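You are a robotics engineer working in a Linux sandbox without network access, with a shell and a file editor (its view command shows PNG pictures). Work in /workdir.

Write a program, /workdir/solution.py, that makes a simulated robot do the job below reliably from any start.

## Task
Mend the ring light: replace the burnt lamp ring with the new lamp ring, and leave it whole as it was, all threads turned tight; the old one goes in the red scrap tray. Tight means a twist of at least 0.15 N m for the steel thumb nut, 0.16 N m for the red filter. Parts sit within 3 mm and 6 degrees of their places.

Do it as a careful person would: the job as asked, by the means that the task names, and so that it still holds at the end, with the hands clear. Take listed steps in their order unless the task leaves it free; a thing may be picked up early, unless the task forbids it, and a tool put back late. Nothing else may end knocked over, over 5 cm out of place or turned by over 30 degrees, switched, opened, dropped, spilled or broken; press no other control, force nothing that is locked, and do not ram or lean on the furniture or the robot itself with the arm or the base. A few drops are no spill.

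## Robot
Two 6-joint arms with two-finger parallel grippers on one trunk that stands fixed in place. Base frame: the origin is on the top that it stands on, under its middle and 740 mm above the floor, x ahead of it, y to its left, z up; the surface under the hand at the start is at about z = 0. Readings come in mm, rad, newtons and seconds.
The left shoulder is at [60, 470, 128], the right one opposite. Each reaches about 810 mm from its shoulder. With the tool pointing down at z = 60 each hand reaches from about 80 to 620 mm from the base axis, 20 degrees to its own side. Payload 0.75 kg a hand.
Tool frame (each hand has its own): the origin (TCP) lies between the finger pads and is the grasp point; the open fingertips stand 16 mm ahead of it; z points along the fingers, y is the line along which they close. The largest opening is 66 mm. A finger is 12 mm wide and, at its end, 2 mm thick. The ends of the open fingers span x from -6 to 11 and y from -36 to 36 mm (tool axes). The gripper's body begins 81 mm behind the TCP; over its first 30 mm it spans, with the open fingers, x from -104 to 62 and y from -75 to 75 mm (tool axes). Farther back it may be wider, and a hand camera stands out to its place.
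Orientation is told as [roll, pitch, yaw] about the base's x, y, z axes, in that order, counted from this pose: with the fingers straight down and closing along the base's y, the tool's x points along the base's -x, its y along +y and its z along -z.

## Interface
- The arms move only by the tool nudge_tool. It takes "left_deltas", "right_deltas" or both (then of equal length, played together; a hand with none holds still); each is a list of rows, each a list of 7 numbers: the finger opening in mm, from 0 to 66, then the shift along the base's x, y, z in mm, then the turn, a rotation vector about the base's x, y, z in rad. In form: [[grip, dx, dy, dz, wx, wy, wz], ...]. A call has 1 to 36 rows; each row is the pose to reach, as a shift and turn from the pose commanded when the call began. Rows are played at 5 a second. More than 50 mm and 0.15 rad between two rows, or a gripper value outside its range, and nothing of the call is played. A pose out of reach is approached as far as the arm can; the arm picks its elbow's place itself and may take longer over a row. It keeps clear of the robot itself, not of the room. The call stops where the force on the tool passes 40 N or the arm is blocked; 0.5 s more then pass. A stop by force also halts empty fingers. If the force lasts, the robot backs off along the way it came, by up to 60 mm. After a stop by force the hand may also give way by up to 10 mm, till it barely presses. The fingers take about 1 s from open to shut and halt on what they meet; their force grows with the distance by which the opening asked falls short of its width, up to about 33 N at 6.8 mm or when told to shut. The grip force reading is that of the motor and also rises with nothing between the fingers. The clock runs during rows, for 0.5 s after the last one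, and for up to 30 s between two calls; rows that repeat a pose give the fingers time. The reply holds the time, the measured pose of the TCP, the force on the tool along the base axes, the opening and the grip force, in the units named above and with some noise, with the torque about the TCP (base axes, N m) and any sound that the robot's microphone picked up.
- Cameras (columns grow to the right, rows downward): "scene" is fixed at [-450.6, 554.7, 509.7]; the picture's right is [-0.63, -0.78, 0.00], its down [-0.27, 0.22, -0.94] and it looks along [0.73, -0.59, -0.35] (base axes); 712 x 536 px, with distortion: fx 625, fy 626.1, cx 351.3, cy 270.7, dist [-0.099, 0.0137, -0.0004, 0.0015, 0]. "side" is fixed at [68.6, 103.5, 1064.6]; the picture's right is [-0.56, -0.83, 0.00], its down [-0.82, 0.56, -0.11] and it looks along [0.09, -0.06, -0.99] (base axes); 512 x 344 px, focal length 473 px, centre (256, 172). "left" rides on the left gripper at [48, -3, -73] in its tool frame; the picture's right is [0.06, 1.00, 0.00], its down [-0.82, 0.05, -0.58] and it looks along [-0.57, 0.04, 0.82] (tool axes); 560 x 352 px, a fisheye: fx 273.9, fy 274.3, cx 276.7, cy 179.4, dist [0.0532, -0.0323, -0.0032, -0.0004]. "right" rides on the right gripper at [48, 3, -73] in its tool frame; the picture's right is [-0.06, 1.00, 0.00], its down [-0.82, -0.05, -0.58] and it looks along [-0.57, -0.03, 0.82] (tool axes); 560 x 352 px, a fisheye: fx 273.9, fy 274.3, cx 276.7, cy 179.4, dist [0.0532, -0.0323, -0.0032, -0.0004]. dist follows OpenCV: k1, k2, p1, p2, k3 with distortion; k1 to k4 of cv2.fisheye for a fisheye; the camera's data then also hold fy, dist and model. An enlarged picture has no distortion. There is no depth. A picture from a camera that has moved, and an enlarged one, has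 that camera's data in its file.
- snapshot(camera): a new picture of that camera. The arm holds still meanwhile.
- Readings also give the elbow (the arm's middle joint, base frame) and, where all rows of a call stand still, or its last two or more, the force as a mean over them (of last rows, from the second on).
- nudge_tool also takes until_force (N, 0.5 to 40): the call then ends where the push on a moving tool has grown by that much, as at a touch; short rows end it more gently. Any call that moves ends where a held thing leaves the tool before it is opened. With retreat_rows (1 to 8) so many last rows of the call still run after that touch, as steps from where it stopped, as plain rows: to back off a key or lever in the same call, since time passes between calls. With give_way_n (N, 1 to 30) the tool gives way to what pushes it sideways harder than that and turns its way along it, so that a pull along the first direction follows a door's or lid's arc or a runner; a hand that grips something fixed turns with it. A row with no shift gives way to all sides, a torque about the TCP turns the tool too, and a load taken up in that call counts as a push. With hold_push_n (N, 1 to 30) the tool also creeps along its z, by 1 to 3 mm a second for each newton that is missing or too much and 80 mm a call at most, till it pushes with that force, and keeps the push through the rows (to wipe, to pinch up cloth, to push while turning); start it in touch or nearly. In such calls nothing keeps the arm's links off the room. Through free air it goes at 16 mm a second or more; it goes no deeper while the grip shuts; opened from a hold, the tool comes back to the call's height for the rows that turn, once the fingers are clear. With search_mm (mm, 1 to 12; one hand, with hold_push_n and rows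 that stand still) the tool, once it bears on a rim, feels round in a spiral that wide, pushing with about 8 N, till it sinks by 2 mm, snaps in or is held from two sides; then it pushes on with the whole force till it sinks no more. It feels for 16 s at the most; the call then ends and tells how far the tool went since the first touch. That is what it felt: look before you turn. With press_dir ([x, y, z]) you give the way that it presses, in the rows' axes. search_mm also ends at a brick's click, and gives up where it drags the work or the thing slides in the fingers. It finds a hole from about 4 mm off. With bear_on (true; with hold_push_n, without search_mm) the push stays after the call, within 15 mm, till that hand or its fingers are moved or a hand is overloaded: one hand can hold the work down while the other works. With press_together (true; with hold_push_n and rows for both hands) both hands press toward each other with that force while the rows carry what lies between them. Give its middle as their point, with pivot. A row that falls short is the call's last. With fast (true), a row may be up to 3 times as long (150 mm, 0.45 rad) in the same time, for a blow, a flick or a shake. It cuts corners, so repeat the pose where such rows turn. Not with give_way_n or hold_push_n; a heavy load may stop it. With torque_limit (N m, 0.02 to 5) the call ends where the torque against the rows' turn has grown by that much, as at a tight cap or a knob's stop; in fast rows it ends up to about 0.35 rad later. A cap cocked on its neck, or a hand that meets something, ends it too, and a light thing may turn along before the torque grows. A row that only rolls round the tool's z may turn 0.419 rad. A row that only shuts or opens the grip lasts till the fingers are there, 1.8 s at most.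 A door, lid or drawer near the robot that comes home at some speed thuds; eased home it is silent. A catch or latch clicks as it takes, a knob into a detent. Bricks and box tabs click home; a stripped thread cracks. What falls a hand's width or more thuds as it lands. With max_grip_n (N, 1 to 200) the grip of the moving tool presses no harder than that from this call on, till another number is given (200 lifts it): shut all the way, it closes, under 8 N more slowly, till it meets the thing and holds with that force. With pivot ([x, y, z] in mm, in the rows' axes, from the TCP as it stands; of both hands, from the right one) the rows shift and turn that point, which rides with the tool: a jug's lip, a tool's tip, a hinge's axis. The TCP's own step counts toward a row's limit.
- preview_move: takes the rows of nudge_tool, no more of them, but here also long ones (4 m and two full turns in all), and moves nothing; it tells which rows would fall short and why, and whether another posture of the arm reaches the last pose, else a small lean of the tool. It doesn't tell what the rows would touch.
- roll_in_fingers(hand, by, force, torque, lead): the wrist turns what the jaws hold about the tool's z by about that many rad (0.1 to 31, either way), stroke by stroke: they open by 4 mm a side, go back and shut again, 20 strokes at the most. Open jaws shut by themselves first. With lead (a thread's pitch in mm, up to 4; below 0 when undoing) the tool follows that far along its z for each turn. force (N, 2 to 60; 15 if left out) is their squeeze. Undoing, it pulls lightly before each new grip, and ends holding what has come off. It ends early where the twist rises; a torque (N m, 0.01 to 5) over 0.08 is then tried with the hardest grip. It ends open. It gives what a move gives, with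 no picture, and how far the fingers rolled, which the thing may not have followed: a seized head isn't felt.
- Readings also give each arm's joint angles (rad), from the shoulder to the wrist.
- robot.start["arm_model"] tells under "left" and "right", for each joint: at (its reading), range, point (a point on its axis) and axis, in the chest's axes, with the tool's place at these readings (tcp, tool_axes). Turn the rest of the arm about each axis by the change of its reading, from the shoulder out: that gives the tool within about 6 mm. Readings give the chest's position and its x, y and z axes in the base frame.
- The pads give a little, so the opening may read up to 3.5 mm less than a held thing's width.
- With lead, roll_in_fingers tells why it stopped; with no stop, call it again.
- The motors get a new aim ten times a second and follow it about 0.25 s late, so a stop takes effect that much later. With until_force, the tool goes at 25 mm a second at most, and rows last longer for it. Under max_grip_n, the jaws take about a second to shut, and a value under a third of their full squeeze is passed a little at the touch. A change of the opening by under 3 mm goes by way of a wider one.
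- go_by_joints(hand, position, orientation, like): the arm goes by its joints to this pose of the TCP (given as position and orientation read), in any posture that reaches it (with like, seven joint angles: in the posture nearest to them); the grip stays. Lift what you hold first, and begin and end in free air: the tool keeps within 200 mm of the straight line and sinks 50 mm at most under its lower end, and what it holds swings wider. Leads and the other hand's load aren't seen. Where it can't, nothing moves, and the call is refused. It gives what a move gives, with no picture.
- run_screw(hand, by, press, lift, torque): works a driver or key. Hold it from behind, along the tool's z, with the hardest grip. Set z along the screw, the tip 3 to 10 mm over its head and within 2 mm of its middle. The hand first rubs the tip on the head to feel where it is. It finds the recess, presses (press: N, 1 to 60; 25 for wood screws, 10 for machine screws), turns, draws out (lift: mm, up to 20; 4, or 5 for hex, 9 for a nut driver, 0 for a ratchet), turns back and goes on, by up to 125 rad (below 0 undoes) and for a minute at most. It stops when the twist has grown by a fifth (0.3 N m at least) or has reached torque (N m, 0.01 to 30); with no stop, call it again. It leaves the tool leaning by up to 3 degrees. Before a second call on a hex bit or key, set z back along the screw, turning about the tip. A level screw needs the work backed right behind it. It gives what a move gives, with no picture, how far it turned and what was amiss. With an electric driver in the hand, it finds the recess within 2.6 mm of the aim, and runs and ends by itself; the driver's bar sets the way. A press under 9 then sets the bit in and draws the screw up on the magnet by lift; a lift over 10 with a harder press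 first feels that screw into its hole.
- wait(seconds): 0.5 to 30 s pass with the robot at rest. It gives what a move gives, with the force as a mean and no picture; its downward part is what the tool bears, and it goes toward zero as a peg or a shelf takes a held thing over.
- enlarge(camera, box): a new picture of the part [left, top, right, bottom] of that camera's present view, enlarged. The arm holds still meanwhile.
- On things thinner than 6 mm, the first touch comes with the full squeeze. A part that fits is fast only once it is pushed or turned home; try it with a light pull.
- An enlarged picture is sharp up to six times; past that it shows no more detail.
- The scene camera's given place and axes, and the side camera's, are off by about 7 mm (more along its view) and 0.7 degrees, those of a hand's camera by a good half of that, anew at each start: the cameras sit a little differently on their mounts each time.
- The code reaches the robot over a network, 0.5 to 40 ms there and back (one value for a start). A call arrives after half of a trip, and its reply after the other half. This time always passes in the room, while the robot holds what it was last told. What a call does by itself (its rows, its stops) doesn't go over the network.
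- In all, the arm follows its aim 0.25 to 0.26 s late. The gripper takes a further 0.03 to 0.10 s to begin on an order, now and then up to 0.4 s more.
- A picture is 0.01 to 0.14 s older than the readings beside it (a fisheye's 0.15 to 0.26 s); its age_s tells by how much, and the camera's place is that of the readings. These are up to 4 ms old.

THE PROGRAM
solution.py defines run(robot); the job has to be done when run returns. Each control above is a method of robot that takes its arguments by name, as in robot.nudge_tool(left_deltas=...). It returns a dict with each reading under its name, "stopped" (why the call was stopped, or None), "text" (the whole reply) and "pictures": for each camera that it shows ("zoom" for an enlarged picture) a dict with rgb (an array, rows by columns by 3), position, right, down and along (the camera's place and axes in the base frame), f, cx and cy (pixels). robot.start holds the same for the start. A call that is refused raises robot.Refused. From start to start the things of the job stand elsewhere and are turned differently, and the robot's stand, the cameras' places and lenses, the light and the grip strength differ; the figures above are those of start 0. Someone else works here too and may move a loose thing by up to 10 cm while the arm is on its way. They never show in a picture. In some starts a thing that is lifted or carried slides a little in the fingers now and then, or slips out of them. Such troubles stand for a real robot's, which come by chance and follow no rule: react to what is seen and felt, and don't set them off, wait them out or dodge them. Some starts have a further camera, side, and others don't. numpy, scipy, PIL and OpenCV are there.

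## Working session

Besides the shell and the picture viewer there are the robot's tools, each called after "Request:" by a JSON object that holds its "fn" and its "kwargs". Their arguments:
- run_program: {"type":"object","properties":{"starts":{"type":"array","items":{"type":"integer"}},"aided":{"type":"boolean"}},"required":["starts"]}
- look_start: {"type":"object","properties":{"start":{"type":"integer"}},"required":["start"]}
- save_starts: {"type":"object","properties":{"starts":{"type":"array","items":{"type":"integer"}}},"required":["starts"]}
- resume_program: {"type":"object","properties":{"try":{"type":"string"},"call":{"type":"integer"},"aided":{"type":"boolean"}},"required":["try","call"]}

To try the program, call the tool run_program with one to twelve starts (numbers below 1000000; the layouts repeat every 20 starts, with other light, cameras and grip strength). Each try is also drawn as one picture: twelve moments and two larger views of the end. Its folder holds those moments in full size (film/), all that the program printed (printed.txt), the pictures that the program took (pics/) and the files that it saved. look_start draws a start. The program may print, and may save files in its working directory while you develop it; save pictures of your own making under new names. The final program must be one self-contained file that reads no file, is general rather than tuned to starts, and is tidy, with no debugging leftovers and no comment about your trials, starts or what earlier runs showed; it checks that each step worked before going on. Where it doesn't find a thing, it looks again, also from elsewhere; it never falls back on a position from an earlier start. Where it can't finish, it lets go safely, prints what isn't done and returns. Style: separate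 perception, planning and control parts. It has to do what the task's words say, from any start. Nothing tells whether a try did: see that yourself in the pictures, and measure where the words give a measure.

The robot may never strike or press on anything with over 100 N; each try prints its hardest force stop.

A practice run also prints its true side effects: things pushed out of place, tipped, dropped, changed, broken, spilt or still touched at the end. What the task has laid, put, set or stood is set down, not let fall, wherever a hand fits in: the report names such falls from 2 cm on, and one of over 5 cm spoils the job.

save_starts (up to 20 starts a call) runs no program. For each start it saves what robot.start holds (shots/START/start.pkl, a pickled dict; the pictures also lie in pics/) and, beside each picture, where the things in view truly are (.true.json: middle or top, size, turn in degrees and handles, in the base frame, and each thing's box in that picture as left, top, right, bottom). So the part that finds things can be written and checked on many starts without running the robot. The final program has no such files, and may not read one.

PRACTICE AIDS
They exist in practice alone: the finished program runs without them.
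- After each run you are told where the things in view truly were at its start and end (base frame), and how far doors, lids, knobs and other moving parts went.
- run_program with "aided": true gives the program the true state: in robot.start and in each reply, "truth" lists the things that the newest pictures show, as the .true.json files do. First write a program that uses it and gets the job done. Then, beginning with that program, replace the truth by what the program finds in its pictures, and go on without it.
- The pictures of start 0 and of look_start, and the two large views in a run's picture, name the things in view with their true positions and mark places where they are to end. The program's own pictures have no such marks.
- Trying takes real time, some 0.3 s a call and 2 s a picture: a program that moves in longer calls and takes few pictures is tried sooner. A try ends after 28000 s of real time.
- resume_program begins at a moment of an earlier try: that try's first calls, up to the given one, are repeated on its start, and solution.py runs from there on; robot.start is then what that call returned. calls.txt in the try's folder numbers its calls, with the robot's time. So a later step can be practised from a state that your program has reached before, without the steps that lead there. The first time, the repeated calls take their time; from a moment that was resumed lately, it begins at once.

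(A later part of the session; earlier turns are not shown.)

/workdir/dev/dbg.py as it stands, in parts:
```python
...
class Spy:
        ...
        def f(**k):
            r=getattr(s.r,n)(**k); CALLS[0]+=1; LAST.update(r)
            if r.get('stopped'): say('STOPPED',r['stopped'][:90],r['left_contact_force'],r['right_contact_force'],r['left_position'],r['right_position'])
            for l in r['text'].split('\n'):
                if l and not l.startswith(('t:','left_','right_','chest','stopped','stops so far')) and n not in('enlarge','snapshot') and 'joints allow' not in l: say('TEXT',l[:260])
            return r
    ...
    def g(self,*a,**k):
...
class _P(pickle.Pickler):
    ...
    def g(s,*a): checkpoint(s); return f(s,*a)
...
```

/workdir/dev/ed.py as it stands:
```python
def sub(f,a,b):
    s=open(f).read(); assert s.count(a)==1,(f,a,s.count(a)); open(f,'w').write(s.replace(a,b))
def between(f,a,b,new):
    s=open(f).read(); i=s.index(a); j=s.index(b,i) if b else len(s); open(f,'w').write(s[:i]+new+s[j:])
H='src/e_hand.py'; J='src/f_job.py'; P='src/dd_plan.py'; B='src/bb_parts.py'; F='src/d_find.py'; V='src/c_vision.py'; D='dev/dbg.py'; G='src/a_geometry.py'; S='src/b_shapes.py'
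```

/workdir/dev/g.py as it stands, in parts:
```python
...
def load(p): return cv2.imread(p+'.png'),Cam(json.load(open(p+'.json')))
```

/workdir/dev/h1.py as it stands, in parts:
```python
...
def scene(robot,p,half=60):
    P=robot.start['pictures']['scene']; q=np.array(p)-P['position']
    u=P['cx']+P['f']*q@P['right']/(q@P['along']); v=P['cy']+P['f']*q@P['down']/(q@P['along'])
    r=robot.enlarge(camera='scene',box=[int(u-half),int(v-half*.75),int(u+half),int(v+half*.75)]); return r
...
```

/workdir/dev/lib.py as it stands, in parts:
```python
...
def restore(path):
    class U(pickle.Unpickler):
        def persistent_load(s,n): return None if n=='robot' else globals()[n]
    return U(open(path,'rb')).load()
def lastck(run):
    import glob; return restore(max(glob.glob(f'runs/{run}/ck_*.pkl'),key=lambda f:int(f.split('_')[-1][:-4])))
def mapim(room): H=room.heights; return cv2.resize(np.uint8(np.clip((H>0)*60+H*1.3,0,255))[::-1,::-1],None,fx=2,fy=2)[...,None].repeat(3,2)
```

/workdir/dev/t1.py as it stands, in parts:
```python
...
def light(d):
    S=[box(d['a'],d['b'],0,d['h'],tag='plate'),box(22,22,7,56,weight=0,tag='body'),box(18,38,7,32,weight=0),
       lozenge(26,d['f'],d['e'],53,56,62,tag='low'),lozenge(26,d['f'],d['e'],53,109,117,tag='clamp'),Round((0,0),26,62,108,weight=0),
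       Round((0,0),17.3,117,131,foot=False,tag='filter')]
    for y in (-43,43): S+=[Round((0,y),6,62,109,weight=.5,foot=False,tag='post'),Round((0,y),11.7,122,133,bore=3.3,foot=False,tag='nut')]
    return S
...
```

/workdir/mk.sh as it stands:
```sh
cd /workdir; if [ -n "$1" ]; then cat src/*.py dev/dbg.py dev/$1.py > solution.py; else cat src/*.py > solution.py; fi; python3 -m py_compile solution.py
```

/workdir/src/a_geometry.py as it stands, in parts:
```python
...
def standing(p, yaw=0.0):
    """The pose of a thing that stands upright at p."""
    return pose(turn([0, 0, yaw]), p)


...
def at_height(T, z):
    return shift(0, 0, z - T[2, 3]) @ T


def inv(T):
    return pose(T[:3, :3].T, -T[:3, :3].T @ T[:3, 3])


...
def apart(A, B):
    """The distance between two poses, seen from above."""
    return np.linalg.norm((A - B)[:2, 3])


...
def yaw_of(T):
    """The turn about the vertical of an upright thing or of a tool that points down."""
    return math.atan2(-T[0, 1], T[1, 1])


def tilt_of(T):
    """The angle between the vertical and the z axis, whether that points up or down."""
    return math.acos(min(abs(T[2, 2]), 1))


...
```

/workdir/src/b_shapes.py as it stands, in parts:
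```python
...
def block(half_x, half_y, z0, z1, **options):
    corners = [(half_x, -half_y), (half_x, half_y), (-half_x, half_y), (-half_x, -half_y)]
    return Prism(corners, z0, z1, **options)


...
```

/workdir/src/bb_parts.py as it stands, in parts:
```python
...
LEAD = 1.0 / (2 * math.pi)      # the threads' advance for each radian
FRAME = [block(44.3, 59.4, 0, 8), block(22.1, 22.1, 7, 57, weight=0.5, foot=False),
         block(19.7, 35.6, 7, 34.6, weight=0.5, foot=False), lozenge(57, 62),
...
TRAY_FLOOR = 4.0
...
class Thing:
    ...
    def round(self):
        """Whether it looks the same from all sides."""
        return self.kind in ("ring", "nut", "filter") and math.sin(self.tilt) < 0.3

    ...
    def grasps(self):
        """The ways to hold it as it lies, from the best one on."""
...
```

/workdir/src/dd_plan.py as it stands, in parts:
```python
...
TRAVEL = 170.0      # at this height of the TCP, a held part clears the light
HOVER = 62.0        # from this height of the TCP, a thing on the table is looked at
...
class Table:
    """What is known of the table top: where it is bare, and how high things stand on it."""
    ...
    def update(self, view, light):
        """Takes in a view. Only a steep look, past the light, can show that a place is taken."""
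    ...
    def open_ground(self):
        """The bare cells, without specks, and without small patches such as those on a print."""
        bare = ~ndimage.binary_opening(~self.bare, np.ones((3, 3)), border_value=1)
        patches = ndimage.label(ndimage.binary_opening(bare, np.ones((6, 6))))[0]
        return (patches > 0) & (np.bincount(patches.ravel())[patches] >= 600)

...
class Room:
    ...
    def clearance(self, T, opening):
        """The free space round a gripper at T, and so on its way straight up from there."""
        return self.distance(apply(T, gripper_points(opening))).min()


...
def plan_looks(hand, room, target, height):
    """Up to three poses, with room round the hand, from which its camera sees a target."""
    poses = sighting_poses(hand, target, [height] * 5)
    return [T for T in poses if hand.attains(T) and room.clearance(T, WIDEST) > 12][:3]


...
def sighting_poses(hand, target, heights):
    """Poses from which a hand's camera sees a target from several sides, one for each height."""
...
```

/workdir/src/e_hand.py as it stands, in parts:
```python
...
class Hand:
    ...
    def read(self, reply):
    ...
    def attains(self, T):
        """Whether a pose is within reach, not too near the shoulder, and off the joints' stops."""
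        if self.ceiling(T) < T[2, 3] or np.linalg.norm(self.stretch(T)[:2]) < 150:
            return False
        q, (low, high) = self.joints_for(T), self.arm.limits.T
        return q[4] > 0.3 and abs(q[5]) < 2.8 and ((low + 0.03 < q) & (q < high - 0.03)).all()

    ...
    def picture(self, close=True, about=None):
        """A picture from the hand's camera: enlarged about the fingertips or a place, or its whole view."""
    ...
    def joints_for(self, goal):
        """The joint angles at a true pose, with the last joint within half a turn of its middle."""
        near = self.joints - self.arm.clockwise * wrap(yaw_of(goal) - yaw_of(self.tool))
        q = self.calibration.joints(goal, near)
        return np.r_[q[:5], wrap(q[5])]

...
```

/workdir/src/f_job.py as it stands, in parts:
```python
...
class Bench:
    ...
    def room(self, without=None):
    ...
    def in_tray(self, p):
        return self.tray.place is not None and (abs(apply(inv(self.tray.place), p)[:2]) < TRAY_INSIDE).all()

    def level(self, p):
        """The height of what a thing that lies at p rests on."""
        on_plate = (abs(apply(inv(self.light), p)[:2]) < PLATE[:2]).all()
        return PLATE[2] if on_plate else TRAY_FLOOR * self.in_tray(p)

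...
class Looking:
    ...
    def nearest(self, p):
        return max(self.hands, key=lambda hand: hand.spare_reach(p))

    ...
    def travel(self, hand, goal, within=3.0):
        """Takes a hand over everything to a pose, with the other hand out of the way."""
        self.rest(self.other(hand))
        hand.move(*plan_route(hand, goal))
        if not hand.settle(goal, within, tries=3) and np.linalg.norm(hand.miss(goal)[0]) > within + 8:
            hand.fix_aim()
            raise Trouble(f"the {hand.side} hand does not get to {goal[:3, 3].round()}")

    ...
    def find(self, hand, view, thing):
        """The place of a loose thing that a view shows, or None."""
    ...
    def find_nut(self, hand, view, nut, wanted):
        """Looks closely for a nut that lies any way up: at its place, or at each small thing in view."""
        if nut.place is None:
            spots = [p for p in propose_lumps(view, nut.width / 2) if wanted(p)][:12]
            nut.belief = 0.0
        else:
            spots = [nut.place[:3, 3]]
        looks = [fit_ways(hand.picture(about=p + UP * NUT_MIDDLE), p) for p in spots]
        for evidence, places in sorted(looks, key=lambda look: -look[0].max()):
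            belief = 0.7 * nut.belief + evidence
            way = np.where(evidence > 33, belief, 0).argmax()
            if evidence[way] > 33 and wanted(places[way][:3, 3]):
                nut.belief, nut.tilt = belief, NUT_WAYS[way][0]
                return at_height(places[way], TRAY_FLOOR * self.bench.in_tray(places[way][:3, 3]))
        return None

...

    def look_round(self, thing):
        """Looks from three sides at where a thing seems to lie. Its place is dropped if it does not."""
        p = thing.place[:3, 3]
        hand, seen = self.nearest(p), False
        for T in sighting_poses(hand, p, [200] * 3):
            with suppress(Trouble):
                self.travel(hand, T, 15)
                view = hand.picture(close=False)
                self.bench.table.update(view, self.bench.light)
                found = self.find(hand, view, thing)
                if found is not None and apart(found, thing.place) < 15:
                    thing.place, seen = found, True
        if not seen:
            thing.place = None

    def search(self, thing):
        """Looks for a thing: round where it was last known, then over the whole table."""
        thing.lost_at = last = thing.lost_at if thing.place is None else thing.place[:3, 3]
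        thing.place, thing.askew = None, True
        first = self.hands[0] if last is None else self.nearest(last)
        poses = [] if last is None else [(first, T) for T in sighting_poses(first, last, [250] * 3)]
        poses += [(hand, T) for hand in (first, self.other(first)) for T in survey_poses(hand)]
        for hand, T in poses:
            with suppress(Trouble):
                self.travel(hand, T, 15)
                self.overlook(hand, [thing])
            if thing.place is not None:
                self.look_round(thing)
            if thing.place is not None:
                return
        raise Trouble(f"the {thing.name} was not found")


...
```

```bash
cd /workdir; python3 - <<'E'
exec(open('dev/ed.py').read())
sub(B,"FRAME = [block(44.3, 59.4, 0, 8),","PLATE = (44.3, 59.4, 8.0)       # the base plate's half widths and its height\nFRAME = [block(*PLATE[:2], 0, PLATE[2]),")
sub(J,"return at_height(places[way], TRAY_FLOOR * self.bench.in_tray(places[way][:3, 3]))","return at_height(places[way], self.bench.level(places[way][:3, 3]))")
between(J,'    def look_round','    def search','''    def look_round(self, thing):
        """Looks from several sides at where a thing seems to lie. Its place is dropped if it does not."""
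        place, thing.place = thing.place, None
        hand = self.nearest(place[:3, 3])
        poses = plan_looks(hand, self.bench.room(), place[:3, 3], 200)
        thing.place, seen = place, 0
        for T in poses:
            with suppress(Trouble):
                self.travel(hand, T, 15)
                view = hand.picture(close=False)
                self.bench.table.update(view, self.bench.light)
                found = self.find(hand, view, thing)
                if found is not None and apart(found, thing.place) < 25:
                    thing.place, seen = found, seen + 1
        if seen <= (len(poses) // 2 if thing.kind == "nut" else 0):
            thing.place = None

''')
sub(J,"for T in sighting_poses(first, last, [250] * 3)]","for T in plan_looks(first, self.bench.room(), last, 250)]")
E
sh mk.sh e10; cat > dev/t57.py <<'E'
exec(open('/workdir/dev/lib.py').read())
import glob
for run in sorted(glob.glob('runs/025_*')):
    j=restore(min(glob.glob(f'{run}/ck_*.pkl'),key=lambda f:int(f.split('_')[-1][:-4]))); b=j.bench; g=b.table.open_ground(); room=b.room(); o=[]
    for p in (b.new_ring.place[:3,3],b.tray.place[:3,3],b.light[:3,3]+[0,43,140],b.light[:3,3]+[100,150,0],b.light[:3,3]+[-100,150,0]):
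        o.append([len(plan_looks(j.nearest(p),room,p,z)) for z in (200,250)])
    print(run,b.light[:2,3].round(),'far edge',Table.CORNER[0]+3*np.flatnonzero(g.any(1))[-1],o)
E
python3 dev/t57.py
```

```text
runs/025_start83 [315.  31.] far edge 714.0 [[3, 3], [3, 3], [3, 3], [3, 3], [3, 3]]
runs/025_start86 [255.  97.] far edge 687.0 [[3, 3], [3, 3], [3, 3], [3, 3], [3, 3]]
runs/025_start87 [341.  23.] far edge 714.0 [[3, 3], [3, 3], [3, 3], [3, 3], [3, 3]]
runs/025_start88 [362. -14.] far edge 714.0 [[3, 3], [3, 3], [3, 3], [3, 3], [3, 3]]
runs/025_start89 [347.  72.] far edge 714.0 [[3, 3], [3, 3], [3, 3], [3, 3], [3, 3]]
runs/025_start90 [195.  71.] far edge 621.0 [[3, 3], [3, 3], [3, 3], [3, 3], [3, 3]]
runs/025_start91 [363.  87.] far edge 714.0 [[3, 3], [3, 3], [3, 3], [3, 3], [3, 3]]
runs/025_start92 [259.  67.] far edge 696.0 [[3, 3], [3, 3], [3, 3], [3, 3], [3, 3]]
runs/025_start93 [262.  -9.] far edge 702.0 [[3, 3], [3, 3], [3, 3], [3, 3], [3, 3]]
runs/025_start94 [319.  92.] far edge 714.0 [[3, 3], [3, 3], [3, 3], [3, 3], [3, 3]]
runs/025_start95 [221.  12.] far edge 669.0 [[3, 3], [3, 3], [3, 3], [3, 3], [3, 3]]
runs/025_start96 [256.  22.] far edge 693.0 [[3, 3], [3, 3], [3, 3], [3, 3], [3, 3]]
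```

Request:
{"fn": "run_program", "kwargs": {"starts": [1,6,2,5,8,9], "aided": true}}

```text
start 1: the program ran to its end; ended at 2196 s after 1670 calls; force stops 0; side effects: rl nut1 on the floor; picture: runs/030_start1/film.png
truly, at the start (base frame, mm): lamp ring middle [226.0, -146.0, 7.0], turned -85.0 degrees; reflector ring middle [260.0, 30.0, 82.0], turned -90.0 degrees; diffuser ring middle [260.0, 30.0, 93.0], turned -90.0 degrees; polariser ring middle [260.0, 30.0, 103.0], turned -90.0 degrees; lamp clamp middle [260.0, 30.0, 113.0], turned -90.0 degrees; steel thumb nut middle [260.0, 73.0, 125.0], turned -90.0 degrees; steel thumb nut middle [260.0, -13.0, 125.0], turned -90.0 degrees; red filter middle [260.0, 30.0, 124.0], turned -90.0 degrees; burnt lamp ring middle [260.0, 30.0, 69.0], turned -90.0 degrees; red scrap tray top [230.0, -270.0, 4.0], turned -90.0 degrees; ring light leaflet middle [443.0, 60.0, 133.0], turned -97.0 degrees; scrap tray middle [230.0, -270.0, 14.0], turned -90.0 degrees
truly, at the end (base frame, mm): lamp ring middle [226.0, -146.0, 7.0], turned -85.0 degrees; reflector ring middle [260.0, 30.0, 82.0], turned -90.0 degrees; diffuser ring middle [260.0, 30.0, 93.0], turned -90.0 degrees; polariser ring middle [260.0, 30.0, 103.0], turned -90.0 degrees; lamp clamp middle [260.0, 30.0, 113.0], turned -90.0 degrees; steel thumb nut middle [260.0, 73.0, 125.0], turned -90.0 degrees; steel thumb nut middle [-384.0, -1601.0, -728.0], turned 79.0 degrees; red filter middle [260.0, 30.0, 124.0], turned -90.0 degrees; burnt lamp ring middle [260.0, 30.0, 69.0], turned -90.0 degrees; red scrap tray top [230.0, -270.0, 4.0], turned -90.0 degrees; ring light leaflet middle [499.0, 128.0, 133.0], turned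 -105.0 degrees; scrap tray middle [230.0, -270.0, 14.0], turned -90.0 degrees; pen pot middle [600.0, -470.0, 49.0], turned -90.0 degrees
dropped 115
Amiss: the right thumb nut is not in the fingers.
Amiss: the right thumb nut was not found.
Amiss: the right thumb nut was not found.
Amiss: the right thumb nut was not found.
Amiss: the right thumb nut was not found.
Amiss: the right thumb nut was not found.
CRASH Trouble('this step failed again and again')

start 6: the program ran to its end; ended at 2437 s after 1837 calls; force stops 0; side effects: none; picture: runs/030_start6/film.png
truly, at the start (base frame, mm): lamp ring middle [177.0, 14.0, 7.0], turned -29.0 degrees; reflector ring middle [260.0, 80.0, 82.0], turned -90.0 degrees; diffuser ring middle [260.0, 80.0, 93.0], turned -90.0 degrees; polariser ring middle [260.0, 80.0, 103.0], turned -90.0 degrees; lamp clamp middle [260.0, 80.0, 113.0], turned -90.0 degrees; steel thumb nut middle [260.0, 123.0, 125.0], turned -90.0 degrees; steel thumb nut middle [260.0, 37.0, 125.0], turned -90.0 degrees; red filter middle [260.0, 80.0, 124.0], turned -90.0 degrees; burnt lamp ring middle [260.0, 80.0, 69.0], turned -90.0 degrees; red scrap tray top [230.0, -220.0, 4.0], turned -90.0 degrees; ring light leaflet middle [477.0, 67.0, 133.0], turned -85.0 degrees; scrap tray middle [230.0, -220.0, 14.0], turned -90.0 degrees
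truly, at the end (base frame, mm): lamp ring middle [177.0, 14.0, 7.0], turned -29.0 degrees; reflector ring middle [260.0, 80.0, 82.0], turned -90.0 degrees; diffuser ring middle [260.0, 80.0, 93.0], turned -90.0 degrees; polariser ring middle [260.0, 80.0, 103.0], turned -90.0 degrees; lamp clamp middle [260.0, 80.0, 113.0], turned -90.0 degrees; steel thumb nut middle [260.0, 123.0, 125.0], turned -90.0 degrees; steel thumb nut middle [23.0, 70.0, 11.0], turned 146.0 degrees; red filter middle [260.0, 80.0, 124.0], turned -90.0 degrees; burnt lamp ring middle [260.0, 80.0, 69.0], turned -90.0 degrees; red scrap tray top [230.0, -220.0, 4.0], turned -90.0 degrees; pen pot middle [600.0, -420.0, 49.0], turned -90.0 degrees; scrap tray middle [230.0, -220.0, 14.0], turned -90.0 degrees; notebook middle [550.0, 540.0, 7.0], turned -82.0 degrees
dropped 108
Amiss: the right thumb nut is not in the fingers.
recovered 236 [([117.0, 149.0, 8.0], -35.0, 0)]
dropped 249
Amiss: the right thumb nut is not in the fingers.
recovered 354 [([114.0, 147.0, 8.0], 105.0, 0)]
dropped 367
Amiss: the right thumb nut is not in the fingers.
Amiss: the right thumb nut was not found.
Amiss: the right thumb nut was not found.
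Amiss: the right thumb nut was not found.
Amiss: the right thumb nut was not found.
Amiss: the right thumb nut was not found.
CRASH Trouble('this step failed again and again')

start 2: the program ran to its end; ended at 1132 s after 704 calls; force stops 0; side effects: none; picture: runs/030_start2/film.png
truly, at the start (base frame, mm): lamp ring middle [162.0, 93.0, 7.0], turned 175.0 degrees; reflector ring middle [310.0, 30.0, 82.0], turned -90.0 degrees; diffuser ring middle [310.0, 30.0, 93.0], turned -90.0 degrees; polariser ring middle [310.0, 30.0, 103.0], turned -90.0 degrees; lamp clamp middle [310.0, 30.0, 113.0], turned -90.0 degrees; steel thumb nut middle [310.0, 73.0, 125.0], turned -90.0 degrees; steel thumb nut middle [310.0, -13.0, 125.0], turned -90.0 degrees; red filter middle [310.0, 30.0, 124.0], turned -90.0 degrees; burnt lamp ring middle [310.0, 30.0, 69.0], turned -90.0 degrees; red scrap tray top [339.0, -130.0, 4.0], turned 67.0 degrees; scrap tray middle [339.0, -130.0, 14.0], turned 67.0 degrees; ring light leaflet middle [601.0, 69.0, 133.0], turned -95.0 degrees
truly, at the end (base frame, mm): lamp ring middle [162.0, 93.0, 7.0], turned 175.0 degrees; reflector ring middle [310.0, 30.0, 82.0], turned -90.0 degrees; diffuser ring middle [310.0, 30.0, 93.0], turned -90.0 degrees; polariser ring middle [310.0, 30.0, 103.0], turned -90.0 degrees; lamp clamp middle [310.0, 30.0, 113.0], turned -90.0 degrees; steel thumb nut middle [310.0, 73.0, 125.0], turned -90.0 degrees; steel thumb nut middle [238.0, -114.0, 8.0], turned 176.0 degrees; red filter middle [310.0, 30.0, 124.0], turned -90.0 degrees; burnt lamp ring middle [310.0, 30.0, 69.0], turned -90.0 degrees; red scrap tray top [341.0, -131.0, 4.0], turned 66.0 degrees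; scrap tray middle [341.0, -131.0, 14.0], turned 66.0 degrees; ring light leaflet middle [601.0, 69.0, 133.0], turned -95.0 degrees; notebook middle [600.0, 490.0, 7.0], turned -82.0 degrees
dropped 120
Amiss: the right thumb nut is not in the fingers.
recovered 196 [([239.0, -115.0, 8.0], -44.0, 0)]
dropped 209
Amiss: the right thumb nut is not in the fingers.
Amiss: stopped in row 7 (left hand): the held thing left the tool; the commanded pose is now the measured one.
recovered 450 [([237.0, -114.0, 8.0], 61.0, 0)]
dropped 463
Amiss: the right thumb nut is not in the fingers.
recovered 570 [([238.0, -114.0, 8.0], 137.0, 0)]
dropped 583
Amiss: the right thumb nut is not in the fingers.
recovered 704 [([238.0, -114.0, 8.0], 176.0, 0)]

start 5: the program ran to its end; ended at 411 s after 251 calls; force stops 0; side effects: none; picture: runs/030_start5/film.png
truly, at the start (base frame, mm): lamp ring middle [292.0, -44.0, 7.0], turned 163.0 degrees; reflector ring middle [260.0, 80.0, 82.0], turned -90.0 degrees; diffuser ring middle [260.0, 80.0, 93.0], turned -90.0 degrees; polariser ring middle [260.0, 80.0, 103.0], turned -90.0 degrees; lamp clamp middle [260.0, 80.0, 113.0], turned -90.0 degrees; steel thumb nut middle [260.0, 123.0, 125.0], turned -90.0 degrees; steel thumb nut middle [260.0, 37.0, 125.0], turned -90.0 degrees; red filter middle [260.0, 80.0, 124.0], turned -90.0 degrees; burnt lamp ring middle [260.0, 80.0, 69.0], turned -90.0 degrees; red scrap tray top [230.0, -220.0, 4.0], turned -90.0 degrees; ring light leaflet middle [507.0, 196.0, 133.0], turned -78.0 degrees; scrap tray middle [230.0, -220.0, 14.0], turned -90.0 degrees
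truly, at the end (base frame, mm): lamp ring middle [292.0, -44.0, 7.0], turned 163.0 degrees; reflector ring middle [260.0, 80.0, 82.0], turned -90.0 degrees; diffuser ring middle [260.0, 80.0, 93.0], turned -90.0 degrees; polariser ring middle [260.0, 80.0, 103.0], turned -90.0 degrees; lamp clamp middle [260.0, 80.0, 113.0], turned -90.0 degrees; steel thumb nut middle [352.0, 125.0, 12.0], turned 29.0 degrees; steel thumb nut middle [260.0, 37.0, 125.0], turned -90.0 degrees; red filter middle [260.0, 80.0, 124.0], turned -90.0 degrees; burnt lamp ring middle [260.0, 80.0, 69.0], turned -90.0 degrees; red scrap tray top [230.0, -220.0, 4.0], turned -90.0 degrees; ring light leaflet middle [507.0, 196.0, 133.0], turned -78.0 degrees; scrap tray middle [230.0, -220.0, 14.0], turned -90.0 degrees; pen pot middle [600.0, -420.0, 49.0], turned -90.0 degrees
dropped 113
Amiss: the left thumb nut is not in the fingers.
recovered 165 [([356.0, 204.0, 8.0], 38.0, 0)]
dropped 178
Amiss: the left thumb nut is not in the fingers.
Amiss: no hand can get at the left thumb nut.
Amiss: no hand can get at the left thumb nut.
Amiss: no hand can get at the left thumb nut.
Amiss: no hand can get at the left thumb nut.
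Amiss: no hand can get at the left thumb nut.
CRASH Trouble('this step failed again and again')

start 8: the program ran to its end; ended at 2672 s after 2016 calls; force stops 0; side effects: none; picture: runs/030_start8/film.png
truly, at the start (base frame, mm): lamp ring middle [279.0, -201.0, 7.0], turned -133.0 degrees; reflector ring middle [360.0, -20.0, 82.0], turned -90.0 degrees; diffuser ring middle [360.0, -20.0, 93.0], turned -90.0 degrees; polariser ring middle [360.0, -20.0, 103.0], turned -90.0 degrees; lamp clamp middle [360.0, -20.0, 113.0], turned -90.0 degrees; steel thumb nut middle [360.0, 23.0, 125.0], turned -90.0 degrees; steel thumb nut middle [360.0, -63.0, 125.0], turned -90.0 degrees; red filter middle [360.0, -20.0, 124.0], turned -90.0 degrees; burnt lamp ring middle [360.0, -20.0, 69.0], turned -90.0 degrees; red scrap tray top [330.0, -320.0, 4.0], turned -90.0 degrees; scrap tray middle [330.0, -320.0, 14.0], turned -90.0 degrees; ring light leaflet middle [619.0, 15.0, 133.0], turned -94.0 degrees
truly, at the end (base frame, mm): lamp ring middle [279.0, -201.0, 7.0], turned -133.0 degrees; reflector ring middle [360.0, -20.0, 82.0], turned -90.0 degrees; diffuser ring middle [360.0, -20.0, 93.0], turned -90.0 degrees; polariser ring middle [360.0, -20.0, 103.0], turned -90.0 degrees; lamp clamp middle [360.0, -20.0, 113.0], turned -90.0 degrees; steel thumb nut middle [24.0, 351.0, 8.0], turned 126.0 degrees; steel thumb nut middle [360.0, -63.0, 125.0], turned -90.0 degrees; red filter middle [360.0, -20.0, 124.0], turned -90.0 degrees; burnt lamp ring middle [360.0, -20.0, 69.0], turned -90.0 degrees; red scrap tray top [330.0, -320.0, 4.0], turned -90.0 degrees; scrap tray middle [330.0, -320.0, 14.0], turned -90.0 degrees
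dropped 138
Amiss: the left thumb nut is not in the fingers.
recovered 257 [([387.0, 135.0, 8.0], -146.0, 0)]
dropped 272
Amiss: the left thumb nut is not in the fingers.
recovered 377 [([387.0, 135.0, 8.0], -125.0, 0)]
dropped 390
Amiss: the left thumb nut is not in the fingers.
recovered 496 [([388.0, 137.0, 8.0], 76.0, 0)]
dropped 509
Amiss: the left thumb nut is not in the fingers.
Amiss: the left thumb nut was not found.
Amiss: the left thumb nut was not found.
Amiss: the left thumb nut was not found.
Amiss: the left thumb nut was not found.
Amiss: the left thumb nut was not found.
CRASH Trouble('this step failed again and again')

start 9: the program ran to its end; ended at 1796 s after 1488 calls; force stops 0; side effects: none; picture: runs/030_start9/film.png
truly, at the start (base frame, mm): lamp ring middle [214.0, 16.0, 7.0], turned -73.0 degrees; reflector ring middle [360.0, 80.0, 82.0], turned -90.0 degrees; diffuser ring middle [360.0, 80.0, 93.0], turned -90.0 degrees; polariser ring middle [360.0, 80.0, 103.0], turned -90.0 degrees; lamp clamp middle [360.0, 80.0, 113.0], turned -90.0 degrees; steel thumb nut middle [360.0, 123.0, 125.0], turned -90.0 degrees; steel thumb nut middle [360.0, 37.0, 125.0], turned -90.0 degrees; red filter middle [360.0, 80.0, 124.0], turned -90.0 degrees; burnt lamp ring middle [360.0, 80.0, 69.0], turned -90.0 degrees; red scrap tray top [403.0, -71.0, 4.0], turned 27.0 degrees; scrap tray middle [403.0, -71.0, 14.0], turned 27.0 degrees; ring light leaflet middle [653.0, 151.0, 133.0], turned -86.0 degrees
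truly, at the end (base frame, mm): lamp ring middle [214.0, 16.0, 7.0], turned -73.0 degrees; reflector ring middle [360.0, 80.0, 82.0], turned -90.0 degrees; diffuser ring middle [360.0, 80.0, 93.0], turned -90.0 degrees; polariser ring middle [360.0, 80.0, 103.0], turned -90.0 degrees; lamp clamp middle [360.0, 80.0, 113.0], turned -90.0 degrees; steel thumb nut middle [360.0, 123.0, 125.0], turned -90.0 degrees; steel thumb nut middle [509.0, 65.0, 8.0], turned -155.0 degrees; red filter middle [360.0, 80.0, 124.0], turned -90.0 degrees; burnt lamp ring middle [360.0, 80.0, 69.0], turned -90.0 degrees; red scrap tray top [403.0, -71.0, 4.0], turned 27.0 degrees; pen pot middle [700.0, -420.0, 49.0], turned -90.0 degrees
dropped 111
Amiss: the right thumb nut is not in the fingers.
recovered 163 [([313.0, 233.0, 8.0], 98.0, 0)]
dropped 177
Amiss: the right thumb nut is not in the fingers.
Amiss: the right thumb nut was not found.
Amiss: the right thumb nut was not found.
Amiss: the right thumb nut was not found.
Amiss: the right thumb nut was not found.
Amiss: the right thumb nut was not found.
CRASH Trouble('this step failed again and again')
```

```bash
cd /workdir; python3 - <<'E'
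import sys; sys.path.insert(0,'dev'); import pics
last=None
for l in pics.load('030_start1'):
    t=[(u['centre'],u['yaw']) for u in l['truth'] or [] if u['name']=='ring light leaflet']
    if t and t!=last: print(l['n'],t,l['cam'][:3,3].round()); last=t
E
grep -E "find|DROPPED" runs/030_start5/log.txt | tail -3 | cut -c1-160
cat > dev/t58.py <<'E'
exec(open('/workdir/dev/lib.py').read())
j=lastck('030_start5'); b=j.bench; nut=b.parts[5]
import re
m=re.findall(r'find left thumb nut \[([^\]]*)\]/(-?\d+) tilt ([\d.]+)',open('runs/030_start5/log.txt').read())[-1]
nut.place=standing(np.array(m[0].split(),float),np.radians(float(m[1]))); nut.tilt=math.pi/2; room=b.room(nut)
for h in j.hands:
    for g in nut.grasps():
        T=nut.place@inv(g); print(h.side,'yaw %.0f lean %.2f'%(np.degrees(yaw_of(T)),tilt_of(g)),'clear %.1f'%room.clearance(T,37),h.attains(T),h.attains(at_height(T,TRAVEL if tilt_of(g)>.15 else HOVER)),h.joints_for(T))
cv2.imwrite('v/a.png',np.hstack([mapim(room),cv2.imread('runs/030_start5/map.png')]))
E
python3 dev/t58.py
```

```text
5 [([443.0, 60.0, 133.0], -97.0)] [160. 135. 357.]
150 [([467.0, 54.0, 133.0], -91.0)] [ 428. -107.  273.]
159 [([434.0, 97.0, 133.0], -100.0)] [ 253. -145.  323.]
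448 [([460.0, 95.0, 133.0], -104.0)] [433. 216. 271.]
488 [([464.0, 94.0, 133.0], -105.0)] [468. 321. 271.]
494 [([481.0, 89.0, 133.0], -109.0)] [467. 256. 268.]
640 [([481.0, 93.0, 133.0], -109.0)] [ 418. -166.  274.]
828 [([482.0, 93.0, 133.0], -109.0)] [475. 276. 270.]
949 [([483.0, 97.0, 133.0], -109.0)] [ 451. -175.  274.]
952 [([494.0, 124.0, 133.0], -107.0)] [ 426. -107.  272.]
1058 [([499.0, 128.0, 133.0], -105.0)] [416. -97. 271.]
 245  402   find left thumb nut [353. 137.   0.]/34 tilt 1.57 [([352.0, 125.0, 12.0], 29.0, 90), ([260.0, 37.0, 125.0], -90.0, 0)]
 248  406   find left thumb nut [353.5 136.6   0. ]/34 tilt 1.57 [([352.0, 125.0, 12.0], 29.0, 90), ([260.0, 37.0, 125.0], -90.0, 0)]
 251  411   find left thumb nut [353.7 137.7   0. ]/34 tilt 1.57 [([352.0, 125.0, 12.0], 29.0, 90), ([260.0, 37.0, 125.0], -90.0, 0)]
left yaw -56 lean 0.60 clear -1.5 True False [ 0.91  0.98  0.8  -0.09  1.96 -0.08]
left yaw -56 lean 0.30 clear -1.5 True True [ 0.89  0.7   1.24 -0.05  1.5  -0.08]
left yaw -56 lean 0.00 clear -1.5 True True [ 0.87  0.49  1.58 -0.    1.07 -0.11]
left yaw 124 lean 0.00 clear -1.5 False False [ 0.87  0.47  1.61 -0.    1.06  3.03]
left yaw 124 lean 0.30 clear -1.5 False False [0.84 0.32 1.9  0.1  0.62 2.92]
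left yaw 124 lean 0.60 clear -1.5 False False [0.8  0.25 2.15 0.74 0.21 2.28]
right yaw -56 lean 0.60 clear -1.5 False False [0.96 1.17 0.42 0.56 1.27 1.98]
right yaw -56 lean 0.30 clear -1.5 False False [1.04 1.2  0.28 0.25 1.47 2.15]
right yaw -56 lean 0.00 clear -1.5 False False [1.12 1.18 0.3  0.   1.62 2.22]
right yaw 124 lean 0.00 clear -1.5 False False [ 1.13  1.18  0.3   0.    1.62 -0.91]
right yaw 124 lean 0.30 clear -1.5 False False [ 1.2   1.18  0.32 -0.2   1.77 -0.86]
right yaw 124 lean 0.60 clear -1.5 False False [ 1.26  1.16  0.41 -0.37  1.88 -0.81]
```

```bash
cd /workdir; awk '$1>=113 && $1<=162' runs/030_start1/log.txt | grep -v " ways " | cut -c1-110; python3 - <<'E'
import json,glob
for s in (1,5):
  f=glob.glob(f'/workdir/shots/{s}/pics/*scene.true.json')[0]
  d=json.load(open(f)); d=d if isinstance(d,list) else list(d.values())[0]
  print([t for t in d if 'leaflet' in t['name']])
E
```

```text
 113  215  TEXT heard: thud
 115  218  TEXT heard: thud
 115  218  DROPPED at [216.5 -62.4   0. ]
 116  218  ! check_grip the right thumb nut is not in the fingers
 116  218  > clear_hands
 117  220  > locate right thumb nut
 118  222   travel right [268.3   8.8 170. ]/93 [-0.4  1.5 -1.8] 
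 120  224   sight 0.68 [ 0.3  0.1  0.2 -1.2  0.   1.4]
 120  224   lift right thumb nut None  
 120  224   > search right thumb nut
 121  227    travel right [ 202.1 -105.   250. ]/72 [ 0.3  0.9 -2.6] 
 134  227    find right thumb nut None tilt 0.00 [([260.0, 73.0, 125.0], -90.0, 0), ([-384.0, -1601.0, -728.0]
 135  240    travel right [175.7 -81.9 250. ]/26 [0.9 1.  2.3] 
 148  240    find right thumb nut [547.3 -99.    0. ]/172 tilt 1.57 [([260.0, 73.0, 125.0], -90.0, 0), ([-384.
 149  255    travel right [ 471.7 -119.8  200. ]/-8 [-0.9 -2.5 -0.3] 
 151  255    find right thumb nut None tilt 1.57 [([260.0, 73.0, 125.0], -90.0, 0), ([-384.0, -1601.0, -728.0]
 152  261    travel right [ 508.3 -167.   200. ]/84 [-2.  -1.1 -6.6] 
 154  261    find right thumb nut None tilt 1.57 [([260.0, 73.0, 125.0], -90.0, 0), ([-384.0, -1601.0, -728.0]
 155  264    travel right [ 513.5 -174.8  200. ]/129 [0.2 0.4 7.8] 
 157  264    find right thumb nut None tilt 1.57 [([260.0, 73.0, 125.0], -90.0, 0), ([-384.0, -1601.0, -728.0]
 158  268    travel right [ 237.  -102.3  250. ]/117 [-0.2  0.2  0.4] Traceback (most recent call last):
  File "<stdin>", line 5, in <module>
TypeError: 'float' object is not iterable
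```

View /workdir/v/a.png

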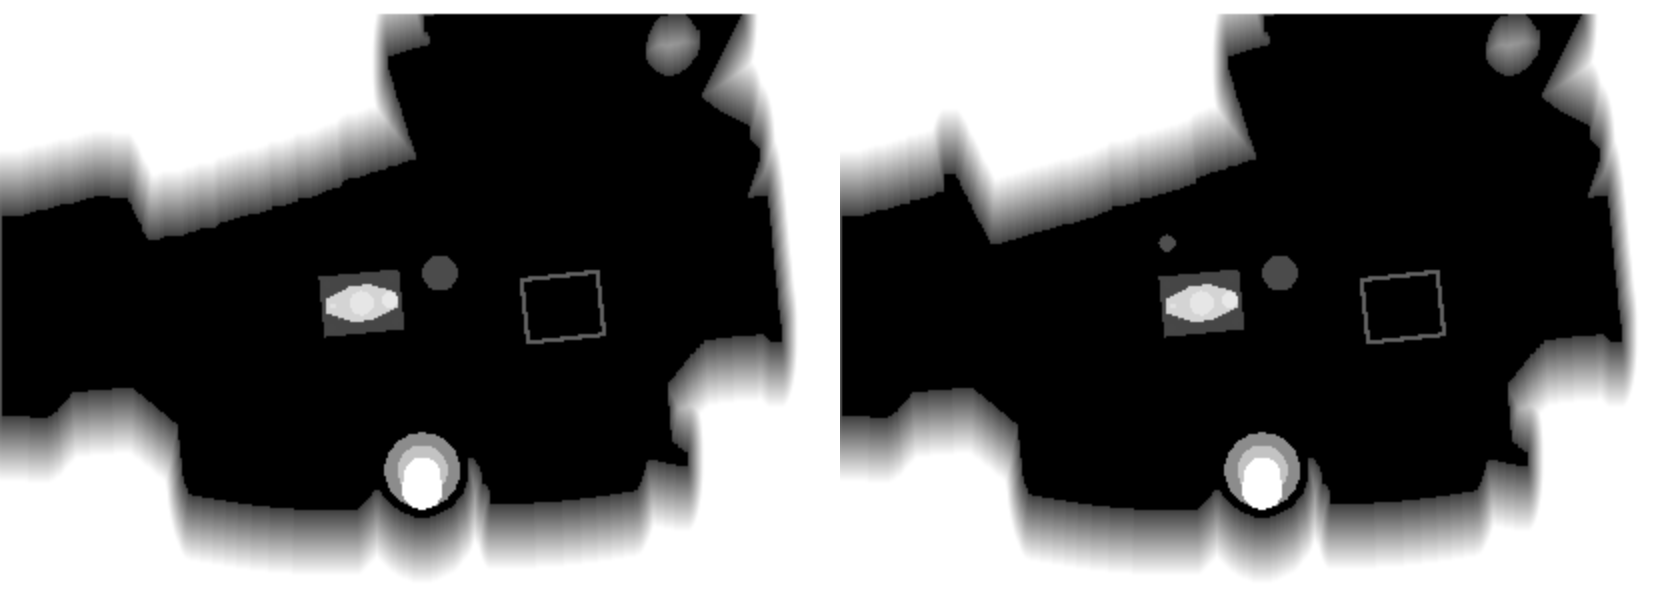

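```bash
cd /workdir; ls; wc -l src/*.py; cat mk.sh; cat src/dd_plan.py
```

```text
__pycache__
dev
mk.sh
mont.py
pics
runs
shots
solution.py
src
start0
v
  165 src/a_geometry.py
  150 src/b_shapes.py
  150 src/bb_parts.py
  217 src/c_vision.py
  256 src/d_find.py
  194 src/dd_plan.py
  269 src/e_hand.py
  636 src/f_job.py
 2037 total
cd /workdir; if [ -n "$1" ]; then cat src/*.py dev/dbg.py dev/$1.py > solution.py; else cat src/*.py > solution.py; fi; python3 -m py_compile solution.py
# ======================================================================================
# Planning
# ======================================================================================

TRAVEL = 170.0      # at this height of the TCP, a held part clears the light
HOVER = 62.0        # from this height of the TCP, a thing on the table is looked at
GAP = 14.0          # the open fingers are this much wider than a part


class Table:
    """What is known of the table top: where it is bare, and how high things stand on it."""

    CELL = 3.0
    CORNER = np.array([-180.0, -630.0])
    SHAPE = (300, 420)
    # What is not known is taken to rise from where the bare table ends, like a card that leans back.
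    SLOPES = np.array([1.5, 6.0])

    def __init__(self):
        self.bare = np.zeros(self.SHAPE, bool)
        self.points = lifted(self.CORNER + np.indices(self.SHAPE).reshape(2, -1).T * self.CELL, 0)

    def update(self, view, light):
        """Takes in a view. Only a steep look, past the light, can show that a place is taken."""
        eye, bare = view.camera[:3, 3], self.bare.reshape(-1)
        slant = np.linalg.norm(self.points - eye * [1, 1, 0], axis=1) / eye[2]
        cells = np.flatnonzero(slant < 1.4)
        Q = apply(inv(view.camera), self.points[cells])
        seen = view.sees(Q)
        cells, Q = cells[seen], Q[seen]
        free = looks_bare(view, Q)
        steep = unhidden(Q, slant[cells] < 0.6, screens([block(35, 65, 0, 140)], inv(view.camera) @ light))
        bare[cells[free | steep]] = free[free | steep]

    def open_ground(self):
        """The bare cells, without specks, and without small patches such as those on a print."""
        bare = ~ndimage.binary_opening(~self.bare, np.ones((3, 3)), border_value=1)
        patches = ndimage.label(ndimage.binary_opening(bare, np.ones((6, 6))))[0]
        return (patches > 0) & (np.bincount(patches.ravel())[patches] >= 600)

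    def lies_open(self, p, width):
        """Whether bare table has been seen round a place, as it is not round a printed picture."""
        cells = np.round((circle(p[:2], 0.7 * width + 22, 40)[0] - self.CORNER) / self.CELL).astype(int)
        inside = ((cells >= 0) & (cells < self.SHAPE)).all(1)
        return self.open_ground()[tuple(cells[inside].T)].sum() >= 12

    def covered(self, solid, T, margin):
        """The cells under a solid that stands at T."""
        near = np.flatnonzero(abs(self.points - T[:3, 3]).max(1) < 110)
        walls = solid.planes[:-2]
        inside = (apply(inv(T), self.points[near])[:, :2] @ walls[:, :2].T + walls[:, 3] < margin).all(1)
        return np.unravel_index(near[inside], self.SHAPE)

    def heights(self, standing_solids, hollows, absent):
        """The height of each cell. The arguments list (solid, pose); a hollow is cut down to its top."""
        known = np.zeros(self.SHAPE)
        for solid, T in absent:
            self.bare[self.covered(solid, T, 14)] = True
        for solid, T in standing_solids:
            self.bare[self.covered(solid, T, 14)] = True
            cells = self.covered(solid, T, 1)
            known[cells] = np.maximum(known[cells], T[2, 3] + solid.z1)
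        for solid, T in hollows:
            known[self.covered(solid, T, -1)] = solid.z1
        ground = self.open_ground()
        unknown = ndimage.distance_transform_edt(~ground, self.CELL * self.SLOPES)
        unknown[np.flatnonzero(ground.any(1))[-1] - 5:] = 1000      # a wall may stand behind the table
        return np.maximum(known, unknown)


class Room:
    """The free space above the table at one moment."""

    LAYER = 4.0

    def __init__(self, heights):
        self.heights = heights
        self.distances = np.array([cv2.distanceTransform(np.uint8(heights <= z), cv2.DIST_L2, 5)
                                   for z in np.arange(0, 220, self.LAYER)])

    def distance(self, points):
        """How far each point is, sideways, from anything that stands nearly as high or higher."""
        cells = np.round((points[..., :2] - Table.CORNER) / Table.CELL).astype(int)
        cells = np.clip(cells, 0, np.array(Table.SHAPE) - 1)
        layers = np.clip((points[..., 2] - 2) // self.LAYER, 0, len(self.distances) - 1).astype(int)
        return (self.distances[layers, cells[..., 0], cells[..., 1]] - 0.5) * Table.CELL

    def clearance(self, T, opening):
        """The free space round a gripper at T, and so on its way straight up from there."""
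        return self.distance(apply(T, gripper_points(opening))).min()


@dataclass
class Grasp:
    """A thing's pose on the table, and its pose in the frame of the tool that holds it there."""

    place: np.ndarray
    grip: np.ndarray

    @property
    def tool(self):
        return self.place @ inv(self.grip)


def plan_grasp(hand, room, thing, place, liked_yaw, grips=None, margin=2):
    """How to hold a thing at a place: with room round the tool, upright, and near a liked yaw."""
    if hand.spare_reach(place[:3, 3] + UP * HOVER) < 8:
        return None
    if thing.round:
        yaws = liked_yaw + np.radians(np.arange(-90, 270, 10))
    else:
        yaws = yaw_of(place) + np.array([0] if thing.tilt else [0, math.pi])
    options = []
    for rank, grip in enumerate(grips or thing.grasps()):
        for yaw in yaws:
            grasp = Grasp(standing(place[:3, 3], yaw), grip)
            clearance = room.clearance(grasp.tool, min(WIDEST, thing.width + GAP))
            merit = min(clearance, 25) + 1.5 * min(clearance, 10)
            merit -= 2 * abs(wrap(yaw_of(grasp.tool) - liked_yaw))
            if clearance > margin:
                options.append((merit - 17 * (rank > 0) - rank, grasp))
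    for _, grasp in sorted(options, key=lambda option: -option[0]):
        height = TRAVEL if tilt_of(grasp.grip) > 0.15 else HOVER
        if hand.attains(grasp.tool) and hand.attains(at_height(grasp.tool, height)):
            return grasp
    return None


def plan_parking(hands, others, room, part, light, liked_yaw, avoid=()):
    """A free place near the light at which all these hands can hold a part.

    Places that the other hands reach too are kept for passing things on.
    """
    points = lifted(np.mgrid[60:480:10, -420:421:10].reshape(2, -1).T, 0)
    free = room.distance(points) - (55 if part.kind == "clamp" else part.width / 2 + 15)
    spare = np.min([hand.spare_reach(points + UP * HOVER) for hand in hands], axis=0)
    inward = np.min([np.linalg.norm((points - hand.shoulder)[:, :2], axis=1) for hand in hands], axis=0)
    away = np.linalg.norm(points - light[:3, 3], axis=1)
    allowed = (free > 6) & (spare > 12) & (inward > 210) & (away > 115)
    for p in avoid:
        allowed &= np.linalg.norm(points - p, axis=1) > 60
    cost = abs(away - 160) + 6 * np.maximum(0, 25 - free) + 3 * np.maximum(0, 70 - spare)
    cost += np.maximum(0, 300 - inward)
    for hand in others:
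        cost += 90 * (hand.spare_reach(points + UP * HOVER) > -20)
    holds = [(hand, hand.grip) for hand in hands if hand.load] + [(hand, part.grasps()[0]) for hand in hands]
    turns = np.arange(8) * math.pi / 4 if part.tilt and not part.round else [0]
    for margin in (16, 9):
        for i in [i for i in np.argsort(cost) if allowed[i]][:300:2]:
            for place in [standing(points[i], liked_yaw + math.pi / 2 + angle) for angle in turns]:
                if all(plan_grasp(hand, room, part, place, liked_yaw, [grip], margin) for hand, grip in holds):
                    return place
    raise Trouble(f"there is no free place for the {part.name}")


def plan_route(hand, goal):
    """Poses that lead up to the travel height, across, and down to a goal, all within reach.

    A leaning tool travels upright, and leans and straightens well away from the mast.
    """
    def rise(T):
        high = at_height(T, max(T[2, 3], TRAVEL))
        if tilt_of(T) > 0.15:
            outward = max(1, 170 / np.linalg.norm(T[:2, 3]))
            high = pointing_down(high[:3, 3] * [outward, outward, 1], yaw_of(T))
        return [at_height(T, max(T[2, 3], min(TRAVEL, hand.ceiling(T)))), hand.drawn_in(high)]

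    if apart(goal, hand.tool) < 12 and np.linalg.norm(hand.miss(goal)[1]) < 0.2:
        return [goal]
    return rise(hand.tool) + rise(goal)[::-1] + [goal]


def plan_looks(hand, room, target, height):
    """Up to three poses, with room round the hand, from which its camera sees a target."""
    poses = sighting_poses(hand, target, [height] * 5)
    return [T for T in poses if hand.attains(T) and room.clearance(T, WIDEST) > 12][:3]


def survey_poses(hand):
    """Poses from which a hand's camera overlooks its side of the table."""
    side = np.sign(hand.shoulder[1])
    views = ((200, 110, 290, -35), (290, 210, 320, 0), (100, 220, 320, 0), (270, 20, 290, 0),
             (190, 60, 290, -150), (20, 200, 300, -120), (330, 420, 300, 0))
    return [pointing_down((x, side * y, z), side * math.radians(yaw)) for x, y, z, yaw in views]


def sighting_poses(hand, target, heights):
    """Poses from which a hand's camera sees a target from several sides, one for each height."""
    towards = target - hand.shoulder
    yaws = math.atan2(towards[1], towards[0]) + np.array([0, -0.8, 0.8, -1.6, 1.6])
    return [hand.drawn_in(at_height(pointing_down(target - 45 * heading(yaw), yaw), z), 25)
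            for yaw, z in zip(yaws, heights)]
```

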